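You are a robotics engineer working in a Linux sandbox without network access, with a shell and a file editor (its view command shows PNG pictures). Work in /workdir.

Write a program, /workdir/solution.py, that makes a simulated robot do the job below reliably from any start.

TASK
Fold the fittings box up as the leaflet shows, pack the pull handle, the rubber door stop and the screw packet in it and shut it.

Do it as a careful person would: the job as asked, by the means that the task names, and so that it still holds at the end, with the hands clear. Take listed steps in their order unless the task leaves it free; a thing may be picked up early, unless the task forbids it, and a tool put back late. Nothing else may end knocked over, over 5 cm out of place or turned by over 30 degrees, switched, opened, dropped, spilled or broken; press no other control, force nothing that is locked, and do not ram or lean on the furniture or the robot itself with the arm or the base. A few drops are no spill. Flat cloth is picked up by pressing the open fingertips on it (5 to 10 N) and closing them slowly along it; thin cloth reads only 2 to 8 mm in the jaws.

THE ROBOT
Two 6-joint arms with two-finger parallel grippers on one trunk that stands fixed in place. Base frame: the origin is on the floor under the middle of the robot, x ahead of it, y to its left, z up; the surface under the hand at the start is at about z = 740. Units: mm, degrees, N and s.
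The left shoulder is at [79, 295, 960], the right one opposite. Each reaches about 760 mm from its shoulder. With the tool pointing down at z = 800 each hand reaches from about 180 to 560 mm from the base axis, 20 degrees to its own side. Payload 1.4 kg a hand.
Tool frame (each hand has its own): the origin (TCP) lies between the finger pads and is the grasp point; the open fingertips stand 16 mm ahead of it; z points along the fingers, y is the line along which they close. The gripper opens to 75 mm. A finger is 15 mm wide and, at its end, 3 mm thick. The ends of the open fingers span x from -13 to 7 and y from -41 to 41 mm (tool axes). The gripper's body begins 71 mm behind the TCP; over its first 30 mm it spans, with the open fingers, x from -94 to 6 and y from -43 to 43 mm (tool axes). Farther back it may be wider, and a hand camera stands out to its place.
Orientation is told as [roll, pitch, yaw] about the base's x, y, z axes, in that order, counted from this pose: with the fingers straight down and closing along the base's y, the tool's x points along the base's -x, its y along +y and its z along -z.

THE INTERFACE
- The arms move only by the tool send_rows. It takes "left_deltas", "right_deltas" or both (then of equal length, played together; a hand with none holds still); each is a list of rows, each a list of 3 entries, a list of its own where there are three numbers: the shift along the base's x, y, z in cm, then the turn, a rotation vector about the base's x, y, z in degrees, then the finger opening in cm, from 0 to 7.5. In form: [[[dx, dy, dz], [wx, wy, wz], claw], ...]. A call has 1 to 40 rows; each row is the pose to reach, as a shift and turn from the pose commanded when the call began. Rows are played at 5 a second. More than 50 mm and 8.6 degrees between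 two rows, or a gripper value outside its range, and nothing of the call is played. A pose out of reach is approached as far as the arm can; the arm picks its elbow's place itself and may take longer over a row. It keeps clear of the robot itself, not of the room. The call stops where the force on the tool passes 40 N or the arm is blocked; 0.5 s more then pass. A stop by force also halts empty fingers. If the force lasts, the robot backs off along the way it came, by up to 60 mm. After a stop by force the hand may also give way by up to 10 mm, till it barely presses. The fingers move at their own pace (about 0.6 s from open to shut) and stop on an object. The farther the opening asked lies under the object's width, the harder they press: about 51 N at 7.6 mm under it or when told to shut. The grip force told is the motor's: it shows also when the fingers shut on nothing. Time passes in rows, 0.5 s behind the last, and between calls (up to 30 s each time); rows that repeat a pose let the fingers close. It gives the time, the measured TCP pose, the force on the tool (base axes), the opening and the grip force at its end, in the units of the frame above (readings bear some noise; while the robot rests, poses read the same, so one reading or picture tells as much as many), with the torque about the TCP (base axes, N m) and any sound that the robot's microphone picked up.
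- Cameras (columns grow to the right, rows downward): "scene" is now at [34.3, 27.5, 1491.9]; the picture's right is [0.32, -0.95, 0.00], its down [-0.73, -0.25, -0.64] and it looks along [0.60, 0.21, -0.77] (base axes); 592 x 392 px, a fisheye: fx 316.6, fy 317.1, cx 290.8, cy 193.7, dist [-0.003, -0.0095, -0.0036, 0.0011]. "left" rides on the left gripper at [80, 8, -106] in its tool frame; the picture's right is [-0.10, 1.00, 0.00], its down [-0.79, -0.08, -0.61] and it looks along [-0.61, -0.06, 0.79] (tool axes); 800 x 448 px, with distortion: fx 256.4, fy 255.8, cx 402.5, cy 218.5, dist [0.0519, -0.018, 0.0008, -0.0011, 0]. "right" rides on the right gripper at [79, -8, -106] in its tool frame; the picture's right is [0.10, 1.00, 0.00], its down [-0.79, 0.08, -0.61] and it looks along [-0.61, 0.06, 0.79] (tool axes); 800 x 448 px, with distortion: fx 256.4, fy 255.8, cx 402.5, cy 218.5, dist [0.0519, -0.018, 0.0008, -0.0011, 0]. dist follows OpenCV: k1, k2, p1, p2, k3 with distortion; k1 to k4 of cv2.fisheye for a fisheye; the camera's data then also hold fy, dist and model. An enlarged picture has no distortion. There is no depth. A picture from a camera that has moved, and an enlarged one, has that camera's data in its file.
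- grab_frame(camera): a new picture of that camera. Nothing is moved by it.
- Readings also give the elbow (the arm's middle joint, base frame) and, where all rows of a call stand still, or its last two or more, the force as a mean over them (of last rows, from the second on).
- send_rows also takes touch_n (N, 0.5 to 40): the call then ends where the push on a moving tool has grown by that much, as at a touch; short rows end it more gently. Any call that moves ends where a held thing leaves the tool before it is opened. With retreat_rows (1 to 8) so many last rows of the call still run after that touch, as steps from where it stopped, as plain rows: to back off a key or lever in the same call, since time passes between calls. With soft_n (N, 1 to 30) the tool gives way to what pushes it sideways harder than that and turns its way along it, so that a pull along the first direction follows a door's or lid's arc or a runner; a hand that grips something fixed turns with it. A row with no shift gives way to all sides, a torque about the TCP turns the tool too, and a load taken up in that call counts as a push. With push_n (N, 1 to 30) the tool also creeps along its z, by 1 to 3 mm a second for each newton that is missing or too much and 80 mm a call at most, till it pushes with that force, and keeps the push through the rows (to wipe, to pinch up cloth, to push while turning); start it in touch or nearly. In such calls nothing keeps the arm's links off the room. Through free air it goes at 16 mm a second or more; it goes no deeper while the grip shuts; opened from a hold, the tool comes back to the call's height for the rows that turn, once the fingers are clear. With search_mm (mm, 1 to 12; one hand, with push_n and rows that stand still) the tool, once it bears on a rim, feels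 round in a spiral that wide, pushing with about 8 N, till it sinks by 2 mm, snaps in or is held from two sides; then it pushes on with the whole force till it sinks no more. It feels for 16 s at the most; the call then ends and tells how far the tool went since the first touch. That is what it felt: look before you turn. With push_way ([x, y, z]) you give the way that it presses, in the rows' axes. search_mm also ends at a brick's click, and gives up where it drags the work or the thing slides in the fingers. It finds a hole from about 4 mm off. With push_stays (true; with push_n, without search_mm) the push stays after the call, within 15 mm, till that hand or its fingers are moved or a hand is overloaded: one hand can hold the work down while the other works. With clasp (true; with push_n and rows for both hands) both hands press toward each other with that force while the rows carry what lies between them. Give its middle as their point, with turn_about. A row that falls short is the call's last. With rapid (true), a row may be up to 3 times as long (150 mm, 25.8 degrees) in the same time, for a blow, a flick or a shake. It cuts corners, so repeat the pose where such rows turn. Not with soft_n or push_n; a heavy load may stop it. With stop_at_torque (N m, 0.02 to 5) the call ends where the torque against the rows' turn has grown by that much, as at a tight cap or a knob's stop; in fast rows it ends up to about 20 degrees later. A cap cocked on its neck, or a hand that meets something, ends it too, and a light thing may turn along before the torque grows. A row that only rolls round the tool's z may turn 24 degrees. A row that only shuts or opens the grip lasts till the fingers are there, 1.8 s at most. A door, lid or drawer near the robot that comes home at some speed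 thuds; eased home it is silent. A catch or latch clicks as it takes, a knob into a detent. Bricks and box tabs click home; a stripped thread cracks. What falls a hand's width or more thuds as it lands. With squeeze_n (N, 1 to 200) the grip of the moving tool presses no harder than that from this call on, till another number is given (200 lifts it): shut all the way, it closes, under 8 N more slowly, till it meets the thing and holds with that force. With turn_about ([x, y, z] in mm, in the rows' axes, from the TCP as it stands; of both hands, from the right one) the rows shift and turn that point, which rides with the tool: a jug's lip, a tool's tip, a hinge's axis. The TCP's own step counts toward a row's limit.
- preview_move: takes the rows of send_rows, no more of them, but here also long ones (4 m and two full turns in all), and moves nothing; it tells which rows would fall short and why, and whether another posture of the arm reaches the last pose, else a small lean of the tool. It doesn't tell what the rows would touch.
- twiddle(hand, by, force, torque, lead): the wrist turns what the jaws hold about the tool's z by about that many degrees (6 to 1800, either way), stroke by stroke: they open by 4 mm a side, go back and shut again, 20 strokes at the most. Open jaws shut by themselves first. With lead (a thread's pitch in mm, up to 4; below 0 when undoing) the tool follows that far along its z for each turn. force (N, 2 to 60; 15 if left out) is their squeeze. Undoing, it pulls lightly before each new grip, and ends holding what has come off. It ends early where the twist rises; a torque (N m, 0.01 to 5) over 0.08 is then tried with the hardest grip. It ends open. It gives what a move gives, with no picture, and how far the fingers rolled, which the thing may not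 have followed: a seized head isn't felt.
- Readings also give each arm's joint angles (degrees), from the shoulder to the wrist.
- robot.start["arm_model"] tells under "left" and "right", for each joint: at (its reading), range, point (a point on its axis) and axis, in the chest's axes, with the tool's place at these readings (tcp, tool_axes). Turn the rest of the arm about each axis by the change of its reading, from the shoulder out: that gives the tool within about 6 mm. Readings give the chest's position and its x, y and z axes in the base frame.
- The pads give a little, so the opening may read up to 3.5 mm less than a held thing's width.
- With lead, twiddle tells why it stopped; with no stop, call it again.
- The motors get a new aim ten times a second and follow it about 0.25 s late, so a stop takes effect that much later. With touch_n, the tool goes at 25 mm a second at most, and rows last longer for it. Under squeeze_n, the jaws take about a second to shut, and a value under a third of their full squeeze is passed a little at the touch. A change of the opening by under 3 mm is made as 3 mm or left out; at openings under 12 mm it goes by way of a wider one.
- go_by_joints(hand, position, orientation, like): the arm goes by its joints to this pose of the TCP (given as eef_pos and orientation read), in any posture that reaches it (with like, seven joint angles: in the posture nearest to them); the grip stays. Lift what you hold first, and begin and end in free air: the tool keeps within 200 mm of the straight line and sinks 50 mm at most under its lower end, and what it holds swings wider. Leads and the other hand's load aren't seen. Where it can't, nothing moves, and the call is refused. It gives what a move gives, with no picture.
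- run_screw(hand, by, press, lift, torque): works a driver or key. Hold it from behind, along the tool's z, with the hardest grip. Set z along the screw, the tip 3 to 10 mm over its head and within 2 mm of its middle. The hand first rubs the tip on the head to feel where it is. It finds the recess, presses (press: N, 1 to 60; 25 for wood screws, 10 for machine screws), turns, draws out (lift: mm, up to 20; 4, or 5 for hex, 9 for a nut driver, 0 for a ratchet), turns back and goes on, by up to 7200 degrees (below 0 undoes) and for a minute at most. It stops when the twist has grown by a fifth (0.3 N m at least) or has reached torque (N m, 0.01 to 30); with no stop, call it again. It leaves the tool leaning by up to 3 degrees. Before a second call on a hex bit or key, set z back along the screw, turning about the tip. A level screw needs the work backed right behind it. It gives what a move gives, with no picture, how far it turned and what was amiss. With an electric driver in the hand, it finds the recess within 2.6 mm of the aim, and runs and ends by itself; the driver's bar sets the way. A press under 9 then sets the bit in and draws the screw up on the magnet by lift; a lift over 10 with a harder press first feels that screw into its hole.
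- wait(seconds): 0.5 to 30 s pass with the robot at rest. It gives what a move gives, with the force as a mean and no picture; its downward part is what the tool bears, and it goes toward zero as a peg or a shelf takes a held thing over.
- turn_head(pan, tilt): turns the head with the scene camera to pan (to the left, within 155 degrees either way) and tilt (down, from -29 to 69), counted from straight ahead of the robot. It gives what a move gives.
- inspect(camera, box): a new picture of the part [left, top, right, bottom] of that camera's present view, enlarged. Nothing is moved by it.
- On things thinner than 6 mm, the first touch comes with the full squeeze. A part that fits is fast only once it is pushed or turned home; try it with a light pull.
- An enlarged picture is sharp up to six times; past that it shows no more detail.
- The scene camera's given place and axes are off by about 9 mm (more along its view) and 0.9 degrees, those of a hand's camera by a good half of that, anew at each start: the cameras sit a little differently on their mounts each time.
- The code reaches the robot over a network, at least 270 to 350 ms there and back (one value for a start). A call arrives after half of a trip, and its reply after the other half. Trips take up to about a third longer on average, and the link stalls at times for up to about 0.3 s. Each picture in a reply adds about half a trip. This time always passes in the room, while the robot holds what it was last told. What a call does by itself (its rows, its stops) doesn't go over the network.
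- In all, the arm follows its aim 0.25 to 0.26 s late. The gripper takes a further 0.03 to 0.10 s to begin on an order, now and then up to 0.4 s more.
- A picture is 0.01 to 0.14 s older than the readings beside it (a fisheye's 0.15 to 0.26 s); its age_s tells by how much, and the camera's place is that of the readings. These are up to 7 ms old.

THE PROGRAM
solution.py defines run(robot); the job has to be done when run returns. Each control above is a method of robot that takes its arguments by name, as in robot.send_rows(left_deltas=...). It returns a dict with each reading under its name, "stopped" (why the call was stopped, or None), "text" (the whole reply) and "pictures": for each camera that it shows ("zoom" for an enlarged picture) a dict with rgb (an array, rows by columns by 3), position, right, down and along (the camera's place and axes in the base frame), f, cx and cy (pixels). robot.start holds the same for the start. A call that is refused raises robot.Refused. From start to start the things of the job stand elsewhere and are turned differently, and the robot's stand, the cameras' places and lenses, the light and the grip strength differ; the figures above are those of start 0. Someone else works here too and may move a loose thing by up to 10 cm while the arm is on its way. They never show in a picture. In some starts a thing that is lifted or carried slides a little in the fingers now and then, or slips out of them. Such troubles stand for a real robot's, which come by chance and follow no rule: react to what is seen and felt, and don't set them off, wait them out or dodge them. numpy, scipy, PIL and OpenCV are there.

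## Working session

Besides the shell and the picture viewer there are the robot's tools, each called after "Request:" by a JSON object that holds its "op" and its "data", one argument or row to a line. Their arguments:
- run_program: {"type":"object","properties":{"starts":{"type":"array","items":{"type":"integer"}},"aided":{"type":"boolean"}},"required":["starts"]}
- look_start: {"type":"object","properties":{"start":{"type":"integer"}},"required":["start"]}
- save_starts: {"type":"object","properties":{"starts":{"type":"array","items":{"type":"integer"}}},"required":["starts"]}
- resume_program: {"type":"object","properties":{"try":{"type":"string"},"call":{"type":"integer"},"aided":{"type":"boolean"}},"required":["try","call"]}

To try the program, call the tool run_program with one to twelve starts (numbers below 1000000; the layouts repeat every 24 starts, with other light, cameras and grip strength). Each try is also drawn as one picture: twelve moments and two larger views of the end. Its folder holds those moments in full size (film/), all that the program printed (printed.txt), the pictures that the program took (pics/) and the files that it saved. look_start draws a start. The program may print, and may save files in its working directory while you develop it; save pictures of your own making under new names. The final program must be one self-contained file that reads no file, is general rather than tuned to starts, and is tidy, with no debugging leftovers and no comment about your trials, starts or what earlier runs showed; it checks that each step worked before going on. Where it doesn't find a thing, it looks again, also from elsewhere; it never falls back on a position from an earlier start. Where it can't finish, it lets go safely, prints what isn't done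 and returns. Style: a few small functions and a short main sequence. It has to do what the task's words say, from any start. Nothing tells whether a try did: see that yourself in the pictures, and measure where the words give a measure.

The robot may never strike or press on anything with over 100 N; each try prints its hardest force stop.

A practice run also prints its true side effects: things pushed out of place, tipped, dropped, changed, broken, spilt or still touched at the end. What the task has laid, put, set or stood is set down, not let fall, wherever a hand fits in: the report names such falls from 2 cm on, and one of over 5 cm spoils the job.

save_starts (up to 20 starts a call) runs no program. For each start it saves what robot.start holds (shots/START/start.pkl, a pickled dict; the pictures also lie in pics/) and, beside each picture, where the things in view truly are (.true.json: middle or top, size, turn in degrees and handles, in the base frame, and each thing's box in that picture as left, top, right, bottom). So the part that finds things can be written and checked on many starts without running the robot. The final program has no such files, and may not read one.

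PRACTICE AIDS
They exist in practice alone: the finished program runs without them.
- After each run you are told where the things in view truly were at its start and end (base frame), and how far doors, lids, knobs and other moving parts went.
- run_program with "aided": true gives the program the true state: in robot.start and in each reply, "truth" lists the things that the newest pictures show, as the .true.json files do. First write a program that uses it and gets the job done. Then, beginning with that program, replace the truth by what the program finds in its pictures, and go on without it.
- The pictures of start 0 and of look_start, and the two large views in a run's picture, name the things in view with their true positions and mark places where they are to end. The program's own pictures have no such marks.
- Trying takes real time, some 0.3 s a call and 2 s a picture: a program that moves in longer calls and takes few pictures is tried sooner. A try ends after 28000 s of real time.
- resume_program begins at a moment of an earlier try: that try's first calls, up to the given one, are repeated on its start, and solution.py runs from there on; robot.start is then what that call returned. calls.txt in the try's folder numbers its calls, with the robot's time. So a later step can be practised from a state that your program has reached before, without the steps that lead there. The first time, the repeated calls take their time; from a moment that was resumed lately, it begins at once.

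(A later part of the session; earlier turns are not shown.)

View /workdir/m0.png

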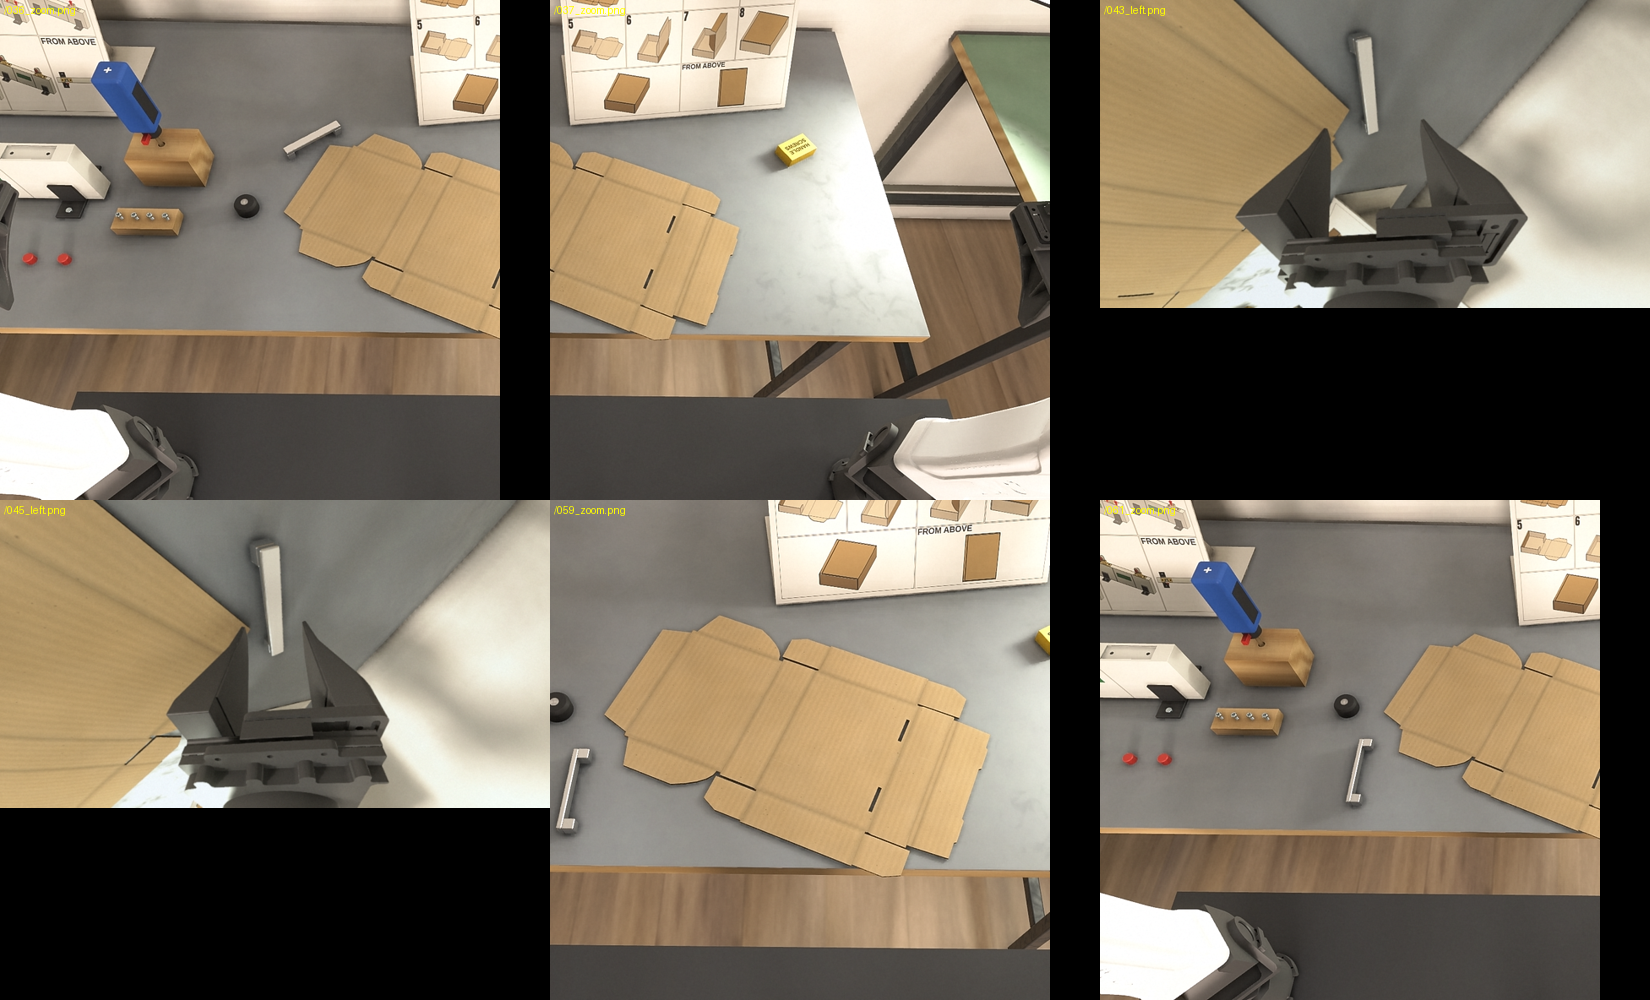

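View /workdir/m1.png

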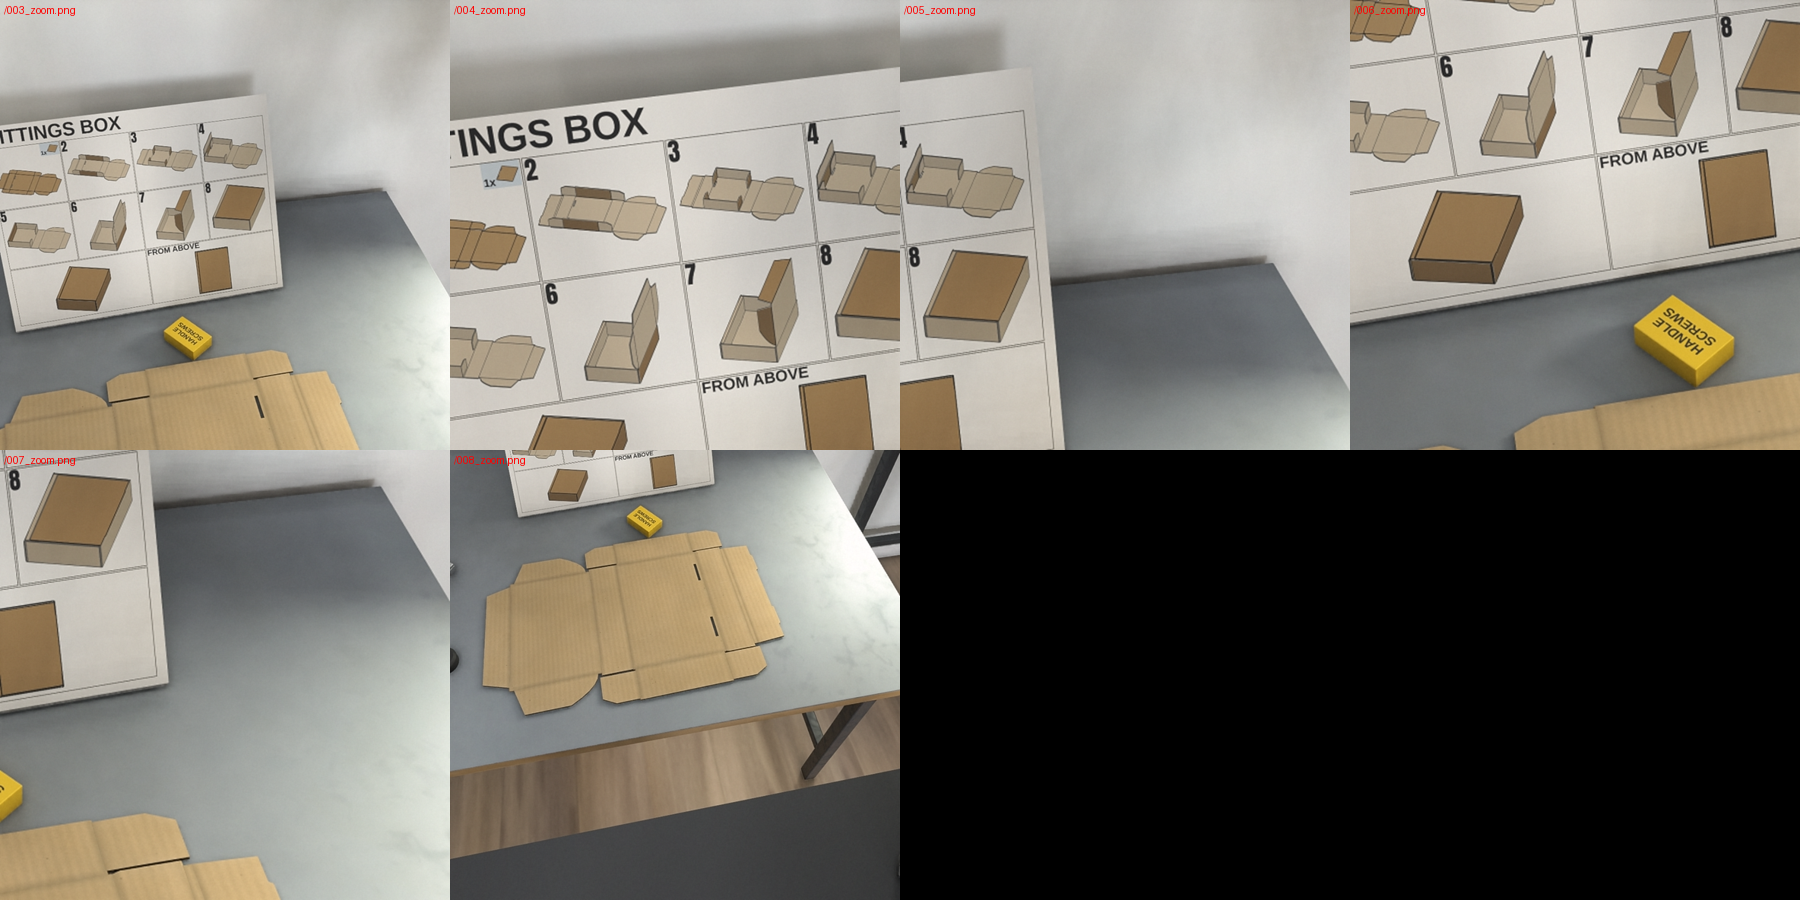

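```bash
cd /workdir && cp -r /tmp/src_e dev/src_e && cp /tmp/final_e.py dev/final_e.py && diff -r src dev/src_e && cat mk.sh final.sh src/y_dev.py src/z_run.py; ls *.py *.sh; sed -n '160,200p;352,600p' solution.py
```

```text
#!/bin/sh
# [PEEK="steps"|all] [ADOPT=1] [TRIES=n] [EXP=file] mk.sh [folder tag|- -] [to]
cd /workdir/src; cat [a-z]_*.py $EXP > ../solution.py
if [ -z "$1" -o "$1" = - ]; then echo "FROM = None"; else echo "FROM = ('$1', '$2')"; grep "CHECKPOINT $2" ../runs/$1_*/out.txt >&2; fi >> ../solution.py
echo "TO = '$3'; PEEKS = '$PEEK'; ADOPT = ${ADOPT:-0}; TRIES = ${TRIES:-3}" >> ../solution.py
python3 -m py_compile ../solution.py
#!/bin/sh
cd /workdir; python3 - <<'P'
import glob,re
parts=[open(f).read().strip('\n') for f in sorted(glob.glob('src/[a-x]_*.py'))]
s='\n\n\n'.join(parts)+'\n'
s=re.sub(r'^ *peek\(.*\)\n','',s,flags=re.M)
open('solution.py','w').write(s)
P
python3 -m py_compile solution.py; wc -l solution.py; grep -n "peek\|print(\|open(\|truth" solution.py
# ---- development hooks
import sys, os, pickle, time, builtins, json
np.set_printoptions(suppress=True, precision=1, linewidth=220)
_out = None
def print(*a):
    global _out
    _out = _out or open('out.txt', 'w'); _out.write(' '.join(map(str, a)) + '\n'); _out.flush()
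def startno(): return int(os.getcwd().split('start')[-1].split('_')[0])
class Tap:
    def __init__(s, robot, n=0): s._r = robot; s.n = n; s.start = robot.start; s.Refused = robot.Refused; s.T = {}; s.fresh = {}; s.fresh_sd = 0
    def __getattr__(s, name):
        def call(**kw):
            r = getattr(s._r, name)(**kw); s.n += 1
            if name in ('grab_frame', 'inspect') and r.get('truth'):
                s.fresh = {t['name']: t for t in r['truth']}; s.T.update(s.fresh)
            for t in r.get('truth') or []:
                if t['name'].endswith('screwdriver'):
                    now = np.array([*t['centre'], t.get('yaw', 0), t.get('tilt', 0)], float)
                    if abs(now - s.fresh_sd).max() > .5: print('DRIVER', s.n, name, now.round().astype(int).tolist()); s.fresh_sd = now
            if name in ('send_rows', 'go_by_joints'):
                extra = [l for l in r['text'].split('\n') if not l.startswith(('t:', 'left_', 'right_', 'chest', 'head', 'truth', 'stops so far')) and 'joints allow' not in l]
                if extra or r['stopped']: print('NOTE', s.n, [e[:260] for e in extra])
            return r
        return call
def true_name(n, mirror):
    n = n.replace('far', 'right' if mirror > 0 else 'left').replace('near', 'left' if mirror > 0 else 'right').replace('wing', 'lid wing')
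    return 'fittings box ' + {'front': 'front wall', 'top': 'wall top', 'inner': 'inner wall', 'back': 'back wall', 'flap': 'lid flap'}.get(n, n)
def short(n): return ''.join(w[0] for w in n.split()) if ' ' in n else n
def true_place(T, mirror):
    b = T['fittings box']; yaw = (b['yaw'] + 90) % 180 - 90
    return np.array([*b['centre'][:2], yaw])
def true_angles(T, mirror): return {n: T[true_name(n, mirror)]['now'] for n in CREASES if true_name(n, mirror) in T}
_allowed = allowed; _warn = [0]
def allowed(hand, q):
    c = _allowed(hand, q); s = RIG and RIG[0]
    if s and sys._getframe(1).f_code.co_name == 'move' and abs(c - q).max() > .5 and _warn[0] != s.robot.n: _warn[0] = s.robot.n; print('CLIP', s.robot.n + 1, hand, q)
    return c
_S = np.array([[0, 0, 7, 3, 4], [0, -12, -5, -43, 19], [0, -96, 15, -72, 10], [0, -88, -54, -89, 14], [0, -11, 13, -81, 16], [0, -18, -19, -89, 8], [0, -38, -3, -127, 6], [0, 85, -2, -117, 9], [0, 32, 4, -119, 2], [1, 2, -8, -25, 39], [1, 30, -3, -4, 28], [1, -65, -11, 1, 29], [2, -2, 7, 0, 65], [2, -1, 2, -60, 33], [2, 0, 0, -130, 35]], float)
def clearance(qs):
    C = []
    for h, sg in SIDE.items():
        q = qs[h]; g = (q[6] if len(q) > 6 else RIG[0].last[h][GAP]) / 2
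        S = np.r_[_S, [[0, x, s * (g + y), z, r] for s in (1, -1) for x, y, z, r in ((3, 2, 12, 4), (0, 8, -15, 9), (-8, 15, -52, 16), (-50, 10, -55, 12))]]
        p, a, R = chain(h, q); f = S[:, 0].astype(int)
        Rs = np.array([R, turn(q[0] * Z) @ turn(sum(q[1:4]) * Y), turn(q[0] * Z) @ turn(sum(q[1:3]) * Y)])
        C.append(p[[-1, 4, 3]][f] + np.einsum('kij,kj->ki', Rs[f], S[:, 1:4] * [1, sg, 1]))
    return (np.linalg.norm(C[0][:, None] - C[1], axis=2) - S[:, 4][:, None] - S[:, 4]).min()
_play = Rig.play
def play(s, rows, options):
    c = min(clearance({**s.command, **r}) for r in rows)
    if c < 25: print('CLOSE', s.robot.n + 1, round(c))
    return _play(s, rows, options)
Rig.play = play
_move = Rig.move
def move(s, ways, *a, **kw):
    r = _move(s, ways, *a, **kw)
    for h in ways:
        k = s.last[h]; F = np.array(s.reply[h + '_force']) @ s.belief.frame()[1]
        pickle.dump((s.robot.n, h, s.aim[h], s.command[h], read_joints(s.reply, h), s.ways[h], k, r), open('moves.pkl', 'ab'))
        if VERBOSE[0]: print(f"{s.robot.n} {h[0]} at={k[AT].round()} o={k[3:6].round()+0} d={(s.where(h) - k[AT]).round()+0} f={k[FORCE].round()+0} F={0-F.round()} g={s.gap(h):.0f}".replace('. ', ' ').replace('.]', ']').replace('  ', ' ').replace('  ', ' ').replace('[ ', '').replace('[', '').replace(']', ''))
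    return r
Rig.move = move; VERBOSE = [1]
_shoot = Rig.shoot
def shoot(s, name, *a, **kw):
    shot = _shoot(s, name, *a, **kw); os.makedirs('shots', exist_ok=True)
    pickle.dump({**{k: v for k, v in shot.items() if k not in ('brown', 'rgb', 'slope', 'fluting')}, 'png': cv2.imencode('.png', shot['rgb'])[1], 'T': s.robot.fresh, 'n': s.robot.n, 'x': s.belief.x.copy(), 'mirror': s.belief.mirror, 'args': a}, open(f'shots/{s.robot.n:03d}.pkl', 'wb'))
    return shot
Rig.shoot = shoot
TOLD = {}
def tell(rig, tag=''):
    T = rig.robot.fresh; m = rig.belief.mirror
    N = {short(n): a for n, a in true_angles(T, m).items()}
    if 'fittings box' in T: N.update(zip(('x', 'y', 'yaw', 'tilt'), [*true_place(T, m), T['fittings box']['tilt']]))
    N = {n: a for n, a in N.items() if abs(a - TOLD.get(n, 0)) > 1.6}; TOLD.update(N)
    print('   T', rig.robot.n, ' '.join(f'{n}={a:.0f}' for n, a in N.items()), tag)
def peek(rig, cam):
    if PEEK[0]: rig.shoot(cam); tell(rig)
PEEK = [0]
_look = look
def look(rig, *choices):
    B = rig.belief; names = [n for c in choices for n in c[0]]
    try: shot = _look(rig, *choices)
    except Failed as e:
        print('LOOKFAIL', e)
        raise
    pickle.dump((rig.robot.n, choices), open('looks.pkl', 'ab'))
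    T = rig.robot.fresh; A = true_angles(T, B.mirror)
    tag = '| saw ' + ' '.join(f'{short(n)}={rig.angle(n):.0f}' + (f'({A[n]:.0f})' if abs(A.get(n, rig.angle(n)) - rig.angle(n)) > 3 else '') for n in names) + f' fit {SHARE[-1]:.2f}'
    tell(rig, tag + (f" err {B.get('place') - true_place(T, B.mirror)}" if 'fittings box' in T else f" at {B.get('place')}"))
    if ADOPT:
        B.set_folds({n: A[n] for n in names if n in A})
        if 'front' in names and A.get('front', 0) > 84 and A.get('top', 0) + A.get('inner', 99) > 165: B.set_folds(LOCKED)
    return shot
_update = Belief.update; SHARE = []
def update(s, *a): SHARE.append(_update(s, *a)); return SHARE[-1]
Belief.update = update
_check = Belief.check_thing; RIG = []; SCORES = []; _trust = Table.trust
def trust(s, t): r = _trust(s, t); SCORES.append(t._replace(score=t.score * r)); return r
def pose_no(t): return [w.parts is t.parts for w in WAYS_TO_LIE].index(True) % 3
def check_thing(s, *a):
    r = _check(s, *a)
    if RIG: print('   near', f'{r[0]:.2f}', r[1].round())
    return r
Table.trust = trust; Belief.check_thing = check_thing
_find = find_things; FOUND = {}
def find_things(rig, *a):
    SCORES.clear(); f = _find(rig, *a); T = rig.robot.T; o = []
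    for t in f:
        n, p = t.name, t.place
        if np.linalg.norm(p[:2] - FOUND.get(n, 0)) > 4:
            o.append(f"{n[:4]}{pose_no(t) or ''} {p.round().astype(int).tolist()} {t.score:.2f}/{max(m.score for m in SCORES if m.name == n and np.linalg.norm((m.place - p)[:2]) > 70):.2f}".replace(', ', ',') + (f" e{np.linalg.norm(p[:2] - T[n]['centre'][:2]):.0f}" + f" t{T[n]['tilt']}" * (T[n]['tilt'] > 10) if n in T else ''))
        FOUND[n] = p[:2]
    if o: print('   found', rig.robot.n, *o)
    return f
_pick = pick_up
def pick_up(rig, table, grips):
    g = _pick(rig, table, grips)
    print('PICK', rig.robot.n, grips[0].thing.name[:4], g and f'c{g.cost:.0f} p{g.pitch} g{rig.gap(g.hand):.0f}'); return g
def save(rig, tag):
    d = {k: v for k, v in rig.__dict__.items() if k not in ('robot', 'reply', 'belief')}
    pickle.dump((d, rig.belief.__dict__, rig.robot.n), open(f'ck_{tag}.pkl', 'wb')); print('CHECKPOINT', tag, rig.robot.n, f"t={rig.reply['t']:.0f}")
def restore(robot, folder, tag):
    d, b, n = pickle.load(open(f'/workdir/runs/{folder}_start{startno()}/ck_{tag}.pkl', 'rb'))
    rig = Rig(Tap(robot, n)); rig.__dict__.update(d); rig.belief = Belief([0, 0, 0], 1); rig.belief.__dict__.update(b)
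    return rig
class Failed(Exception):
    def __init__(s, m): super().__init__(m); print('FAILED', RIG and RIG[0].robot.n, m, np.round(SHARE[-8:], 2).tolist() if 'agree' in m else '')
def restore_at(robot, folder, n):
    import glob
    d = f'/workdir/runs/{folder}_start{startno()}'
    tag = max((pickle.load(open(f, 'rb'))[2], f.split('ck_')[1][:-4]) for f in glob.glob(d + '/ck_*.pkl') if pickle.load(open(f, 'rb'))[2] <= n)[1]
    rig = restore(robot, folder, tag); rig.robot.n = n; f = open(d + '/moves.pkl', 'rb'); rig.later = []
    try:
        while 1:
            k, h, aim, cmd, _, ways, last, _ = pickle.load(f)
            if k <= n: rig.aim[h], rig.command[h], rig.ways[h], rig.last[h] = aim, cmd, ways, last
            else: rig.later.append((k, h, last))
    except EOFError: pass
    s = max(f for f in glob.glob(d + '/shots/*.pkl') if int(f[-7:-4]) <= n); rig.belief.x = pickle.load(open(s, 'rb'))['x']
    RIG[:] = [rig]; return rig
def see(rig, cam, name):
    rig.shoot(cam); t = rig.robot.fresh.get(name)
    print('  THING', rig.robot.n, t and (np.round(t['centre']).tolist(), t['yaw'], t['tilt']), [(rig.gap(h), rig.reply[h + '_gripper_force']) for h in SIDE])
def run(robot):
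    steps = [calibrate] + STEPS; names = [f.__name__ for f in steps]
    if FROM is None: rig = Rig(Tap(robot))
    else: rig = restore(robot, *FROM); steps = steps[names.index(FROM[1]) + 1:]
    RIG[:] = [rig]
    for f in steps:
        VERBOSE[0] = 1; PEEK[0] = PEEKS == 'all' or f.__name__ in PEEKS.split()
        try: attempt(rig, f, TRIES)
        except Failed as e: print('GAVE UP', e); break
        if f is calibrate: print('shares', np.round(SHARE, 2).tolist(), rig.belief.get('place') - true_place(rig.robot.T, 1) if rig.robot.T else '', rig.driver)
        save(rig, f.__name__)
        if f.__name__ == TO: return
    hands_aside(rig)
cal.py
cal2.py
cal3.py
clr.py
coll.py
dry.py
dry2.py
dry3.py
dstep.py
e.py
ed.py
ends.py
final.sh
findtest.py
fit2.py
fitv.py
forces.py
fr.py
last.sh
lay.py
lf.py
lf2.py
miss.py
mk.sh
mont.py
mq.py
mv.py
off.py
plan.py
poses.py
q.py
sd.py
seg.sh
sh.py
solution.py
sum.sh
summ.py
t1.py
t2.py
t3.py
t4.py
t5.py
t6.py
t7.py
t8.py
t9.py
tips.py
v.py
zs.py
def hangs_on(name, names):
    return name is not None and (name in names or hangs_on(PANELS[name][0], names))


def rim_points(spacing=6):
    """Points along the panels' outlines: the panel's number, the point, the way out, and if it is off the crease."""
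    rim = []
    for number, (_, _, way, outline) in enumerate(PANELS.values()):
        corners = np.c_[outline, np.full(len(outline), CARD / 2)]
        for a, b in zip(corners, np.roll(corners, -1, 0)):
            count, out = int(np.linalg.norm(b - a) / spacing), unit(np.cross(b - a, Z))
            rim += [(number, a + (b - a) * (k + 0.5) / count, out, way is None or out @ way > -0.99) for k in range(count)]
    return [np.array(column) for column in zip(*rim)]


RIM_PANEL, RIM_POINT, RIM_OUT, RIM_FREE = rim_points()


def rim_of(names):
    return np.array([hangs_on(name, names) for name in PANELS])[RIM_PANEL]


def within(outline, points):
    a = np.array(outline, float)[:, None] - points[:, :2]
    b = np.roll(a, -1, 0)
    crossed = (a[..., 1] > 0) != (b[..., 1] > 0)
    ahead = (a[..., 0] * b[..., 1] > a[..., 1] * b[..., 0]) == (b[..., 1] > 0)
    return (crossed & ahead).sum(0) % 2 == 1


def panel_seen(placed, eye, points, before=-np.inf):
    """The number of the panel that the eye sees toward each point, at least so far before it, or -1."""
    nearest, seen = 1 - before / np.linalg.norm(points - eye, axis=1), np.full(len(points), -1)
    for number, (name, (frame, shift)) in enumerate(placed.items()):
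        start, rays = (eye - shift) @ frame, (points - eye) @ frame
        depth = (CARD / 2 - start[2]) / (rays[:, 2] + 1e-9)
        hit = (depth > 0) & (depth < nearest) & within(PANELS[name][3], start + rays * depth[:, None])
        nearest[hit], seen[hit] = depth[hit], number
    return seen


    if not len(rows) or rows.min() < 5 or np.ptp(columns[rows < rows.min() + 30]) > 90:
        raise Failed("a hand's camera does not see its fingertips against the card")
    return np.array([columns[rows < rows.min() + 8].mean(), rows.min()]) / 5 - 0.4 + [x, y]


class Belief:
    """A Kalman filter over the box's place and folds and the errors of the arms and cameras."""

    def __init__(self, place, mirror, brink=0):
        doubts = {"place": [15, 15, 3], "folds": [SURE] * len(CREASES),
                  "scene mount": [7, 7, 12, 0.8, 0.8, 0.8], "scene shake": [0.3] * 3 + [0.03] * 3}
        for hand in SIDE:
            doubts.update({hand + " mount": [4, 4, 8, 0.4, 0.4, 0.4], hand + " shake": [1.2] * 3 + [0.2] * 3,
                           hand + " offset": [1, 1.5, 1, 2, 2, 2], hand + " sag": [0.1] * 6,
                           hand + " play": [0.15] * 6})
        ends = np.cumsum([len(d) for d in doubts.values()])
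        self.part = {name: np.arange(end - len(d), end) for (name, d), end in zip(doubts.items(), ends)}
        self.prior = np.concatenate(list(doubts.values()))
        self.x, self.spread, self.mirror = np.zeros(ends[-1]), np.diag(self.prior**2), mirror
        self.x[self.part["place"]], self.brink = place, brink

    def get(self, name):
        return self.x[self.part[name]]

    def frame(self):
        """The box's origin and axes in the base frame; left-handed when the lid lies to the right."""
        x, y, yaw = self.get("place")
        return np.array([x, y, TABLE]), turn(yaw * Z) * [1, self.mirror, 1]

    def angles(self):
        return dict(zip(CREASES, self.get("folds")))

    def reset(self, index, value, doubt):
        self.x[index] = value
        self.spread[index, :] = self.spread[:, index] = 0
        self.spread[index, index] = np.square(doubt)

    def set_folds(self, angles):
        for name, angle in angles.items():
            self.x[self.part["folds"][CREASES.index(name)]] = angle

    def fix_robot(self):
        """From here on pictures tell only of the box."""
        for name, index in self.part.items():
            if name.split()[-1] not in ("place", "shake"):
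                self.reset(index, self.x[index], SURE)

    def joint_error(self, hand, q, ways):
        load = weight_torques(hand, q)
        slack = np.where(abs(load) > 0.1, np.sign(load), -ways)
        return self.get(hand + " offset") + self.get(hand + " sag") * load + self.get(hand + " play") * slack

    def camera(self, shot):
        """The shot with its camera where it truly was."""
        name, position, frame = shot["name"], shot["position"], np.eye(3)
        mount, shake = self.get(name + " mount"), self.get(name + " shake")
        position = position + mount[:3] @ shot["axes"]
        if name in SIDE:
            q, ways = shot["joints"][name]
            told, told_frame = tool_pose(name, q)
            tcp, true_frame = tool_pose(name, q + self.joint_error(name, q, ways))
            frame = turn(shake[3:]) @ true_frame @ told_frame.T
            position = tcp + shake[:3] + frame @ (position - told)
            shot = {**shot, "tcp": tcp + shake[:3], "tool": frame @ told_frame}
        frame = frame @ turn(mount[3:] @ shot["axes"])
        return {**shot, "position": position, **{k: frame @ shot[k] for k in ("right", "down", "along")}}

    def rim(self, flat, panels=RIM_PANEL):
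        """Points of the flat blank, folded, in box axes."""
        return on_panels(fold(self.angles()), flat, panels)

    def to_base(self, points):
        origin, axes = self.frame()
        return origin + np.asarray(points) @ axes.T

    def to_box(self, points):
        origin, axes = self.frame()
        return (points - origin) @ axes

    def pixels(self, shot, points):
        return project(self.camera(shot), self.to_base(points))

    def hidden(self, shot, points):
        """Which points lie behind an arm."""
        balls = []
        for hand, (q, ways) in shot["joints"].items():
            joints, _, frame = chain(hand, q + self.joint_error(hand, q, ways))
            parts = [(-t * 0.3, s * (shot["gaps"][hand] / 2 + t * 0.1), 14 - t, 7 + t * 0.35)
                     for t in range(0, 81, 10) for s in (1, -1)]
            if hand != shot["name"]:
                parts += [(-44, 0, -100, 65), (40, 0, -120, 30), (85, 0, -110, 40)]
                balls += [(a + (b - a) * t, 55) for a, b in zip(joints[:4], joints[1:5]) for t in np.linspace(0, 1, 6)]
            balls += [(joints[-1] + frame @ part[:3], part[3]) for part in parts]
        eye = self.camera(shot)["position"]
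        middles, radii = (np.array(a) for a in zip(*balls))
        rays, middles = self.to_base(points) - eye, middles - eye
        along = unit(rays) @ middles.T
        nearest = np.clip(along, 0, np.linalg.norm(rays, axis=1, keepdims=True))
        return (nearest * (nearest - 2 * along) + (middles**2).sum(1) < radii**2).any(1)

    def plan(self, shot, middle, half, step, height):
        """The picture laid on a level plane (NaN where unseen; rows run along x), and each cell's place."""
        offsets = np.arange(-half, half + step / 2, step)
        places = np.dstack(np.broadcast_arrays(middle[0] + offsets[:, None], middle[1] + offsets, TABLE + height))
        points = self.to_box(places.reshape(-1, 3))
        pixels = self.pixels(shot, points)
        rgb = np.stack([sample(shot["rgb"][..., k].astype(np.float32), pixels) for k in range(3)], -1)
        rgb[~in_picture(shot, pixels) | self.hidden(shot, points)] = np.nan
        return rgb.reshape(places.shape), places

    def brown_plan(self, shot, step):
        """1 where the plan is as brown as card and -1 where it is as grey as the table; and each cell's place."""
        rgb, places = self.plan(shot, (420, 0), 560, step, 0)
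        brown = rgb[..., 0] - rgb[..., 2]
        return np.nan_to_num(np.clip((brown - np.nanpercentile(brown, 25)) / 30 - 1, -1, 1)), places

    def search_brink(self, shot):
        """The x where the table comes into view; short of it lies the robot's base, or floor that looks like card."""
        brown, places = self.brown_plan(shot, 4)
        rows = places[np.percentile(brown[:, 30:-30], 30, axis=1) > -0.4, 0, 0]
        return rows[rows < 340].max(initial=185)

    def search_box(self, shot, yaws, step=4):
        """How well and at which place the box's outline, as it is folded, best fits the brown of a picture."""
        eye, placed, matches = self.camera(shot)["position"], fold(self.angles()), []
        brown, places = self.brown_plan(shot, step)
        for yaw in yaws:
            shape = np.zeros((181, 181), np.float32)
            for name, (frame, shift) in placed.items():
                corners = (np.insert(PANELS[name][3], 2, 0, 1) @ frame.T + shift) * [1, self.mirror, 1] @ turn(yaw * Z).T
                corners += (self.frame()[0] + corners - eye) * corners[:, 2:] / (eye[2] - TABLE - corners[:, 2:])
                cv2.fillPoly(shape, [np.int32(corners[:, 1::-1] / step + 90.5)], 1)
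            kernel = 1.05 * shape - cv2.GaussianBlur(shape, (0, 0), 5)
            score = cv2.filter2D(brown, -1, kernel / abs(kernel).sum(), borderType=cv2.BORDER_CONSTANT)
            matches.append((score.max(), [*places.reshape(-1, 3)[score.argmax(), :2], yaw]))
        return max(matches)

    def search_things(self, shot, spots, things):
        """Near each spot, the best match of each of these things."""
        camera, matches = self.camera(shot), []
        edges = {name: rises(likeness(name, shot["rgb"])) for name in {thing.name for thing in things}}
        for spot, thing in product(spots[in_picture(shot, project(camera, spots))], things):
            reach, best = int(55 * abs(project(camera, spot + np.array([X, Y])) - project(camera, spot)).max()), []
            power = 0.5 if thing.name == HANDLE else 1
            for yaw in range(0, 180, 180 if thing.size[0] == thing.size[1] else 400 // thing.size[0]):
                match = outline_match(camera, edges[thing.name], thing, (*spot[:2], yaw), reach, power)
                _, score, _, peak = cv2.minMaxLoc(match)
                best.append((score, peak, yaw))
            score, peak, yaw = max(best)
            x, y, _ = spot + shift_for(camera, spot, np.subtract(peak, reach), (1, 1, 0))
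            matches.append(thing._replace(score=score, place=np.array([x, y, yaw])))
        return matches

    def check_thing(self, shot, thing, shift):
        """How well a picture from close by shows the thing near this shift from its place, and the shift it shows."""
        camera, edges = self.camera(shot), rises(likeness(thing.name, shot["rgb"]))
        middle = laid_at(thing.place, 0.7 * thing.size[2] * Z)
        for reach in (45, 10):
            moved = {**camera, "position": camera["position"] - shift}
            _, score, _, peak = cv2.minMaxLoc(outline_match(moved, edges, thing, thing.place, reach))
            shift = shift + shift_for(moved, middle, np.subtract(peak, reach), (1, 1, 0.25))
        return score, shift

    def evidence(self, shot, angles):
        """How far the picture shows edges where the panels would have theirs at these folds."""
        camera, placed = self.camera(shot), fold({**self.angles(), **angles})
        eye, use = self.to_box(camera["position"]), rim_of(angles) & RIM_FREE
        points, ahead, outer = (on_panels(placed, RIM_POINT[use] + step, RIM_PANEL[use])
                                for step in (0, np.cross(RIM_OUT[use], Z), RIM_OUT[use]))
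        spot = project(camera, self.to_base(points))
        along = project(camera, self.to_base(ahead)) - spot
        seen = in_picture(shot, spot) & ~self.hidden(shot, points) & (panel_seen(placed, eye, points, 8) < 0)
        across = unit(along[:, ::-1] * [1, -1])
        near = spot + np.multiply.outer((-1, 0, 1), across)
        edge = np.hypot(*[sample(right, near) * across[:, 0] + sample(down, near) * across[:, 1]
                          for right, down in shot["slope"]])
        fluted = (((outer - points) * unit(eye - points)).sum(1) > 0.4) & (abs(RIM_OUT[use, 0]) > 0.7)
        worth = np.tanh(edge.max(0)) - 0.5 + 3 * fluted * (sample(shot["fluting"], spot) - 0.4)
        return worth @ (seen * np.linalg.norm(along, axis=1))

    def edges(self, shot, reach):
        """Finds the box's outline within reach pixels; gives a function for the misfit."""
        placed, eye = fold(self.angles()), self.to_box(self.camera(shot)["position"])
        middle, along, outer, upper = (self.pixels(shot, self.rim(RIM_POINT + step))
                                       for step in (0, np.cross(RIM_OUT, Z), RIM_OUT, Z))
        normal = unit((along - middle)[:, ::-1] * [1, -1])
        normal *= np.sign(((outer - middle) * normal).sum(1, keepdims=True))
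        flat = RIM_POINT + np.sign(((upper - middle) * normal).sum(1, keepdims=True)) * Z * CARD / 2
        spot = self.pixels(shot, self.rim(flat))
        use = in_picture(shot, spot) & ~rim_of(shot.get("unsure", ()))
        use &= self.to_base(self.rim(flat))[:, 0] > self.brink + 15
        use &= (panel_seen(placed, eye, self.rim(flat + 5 * RIM_OUT)) < 0) & ~self.hidden(shot, self.rim(flat))
        use &= panel_seen(placed, eye, self.rim(flat + 0.5 * RIM_OUT)) < 0
        steps = np.arange(-reach - 1, reach + 1.01, 0.25)
        profile = sample(shot["brown"], spot[:, None] + steps[:, None] * normal[:, None])
        drop = profile[:, :-8] - profile[:, 8:]
        shot["sought"] = use.sum()
        use &= drop.max(1) > 8
        found = (spot + normal * steps[4:-4][drop.argmax(1)][:, None])[use]
        return lambda: ((self.pixels(shot, self.rim(flat[use], RIM_PANEL[use])) - found) * normal[use]).sum(1)

    def fingertips(self, shot):
        """Where the open fingertips should show in their own hand's picture."""
        camera, half = self.camera(shot), shot["gaps"][shot["name"]] / 2 + 1
        return project(camera, camera["tcp"] + [[7, -half, 13], [7, half, 13]] @ camera["tool"].T)

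    def learn_mount(self, shots):
        """Places a hand's camera by its fingertips, which are brown in none of its pictures of the card."""
        brown = np.max([shot["brown"] for shot in shots], 0)
        found = np.array([dark_tip(brown, near) for near in self.fingertips(shots[0])])
        start, firmness = self.x.copy(), np.linalg.inv(self.spread)
        for _ in range(3):
            term = self.slopes(shots[0], lambda: 2 * (self.fingertips(shots[0]) - found).ravel())
            self.solve(start, firmness, [term], 1000)

    def update(self, shots, reaches):
        """Fits the belief to pictures taken at one moment; gives the share of the outline that was found."""
        for shot in shots:
            index = self.part[shot["name"] + " shake"]
            self.reset(index, 0, self.prior[index])
        start, firmness = self.x.copy(), np.linalg.inv(self.spread)
        for reach in reaches:
            left = self.solve(start, firmness, [self.slopes(s, self.edges(s, reach)) for s in shots], reach / 5)
        return (abs(left) < 2.5).sum() / max(20, sum(shot["sought"] for shot in shots))

    def solve(self, start, firmness, terms, scale):
        misfit, slopes = (np.concatenate(a) for a in zip(*terms))
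        step = np.zeros(len(start))
        for easing in (4, 2, 1, 1, 1):
            weighted = slopes.T / (1 + ((misfit + slopes @ step) / (scale * easing))**2)
            self.spread = np.linalg.inv(firmness + weighted @ slopes)
            step = self.spread @ (firmness @ (start - self.x) - weighted @ misfit)
        self.x += step
        return misfit + slopes @ step

    def slopes(self, shot, misfit):
        here = misfit()
        slopes = np.zeros((len(here), len(self.x)))
        for name, index in self.part.items():
            if len(here) and name.split()[0] in ("place", shot["name"]) and self.spread[index[0], index[0]] > 2 * SURE**2:
                for i in index:
                    self.x[i] += 0.01
                    slopes[:, i] = (misfit() - here) / 0.01
                    self.x[i] -= 0.01
        return here, slopes


# ---------------------------------------------------------------- moving
```

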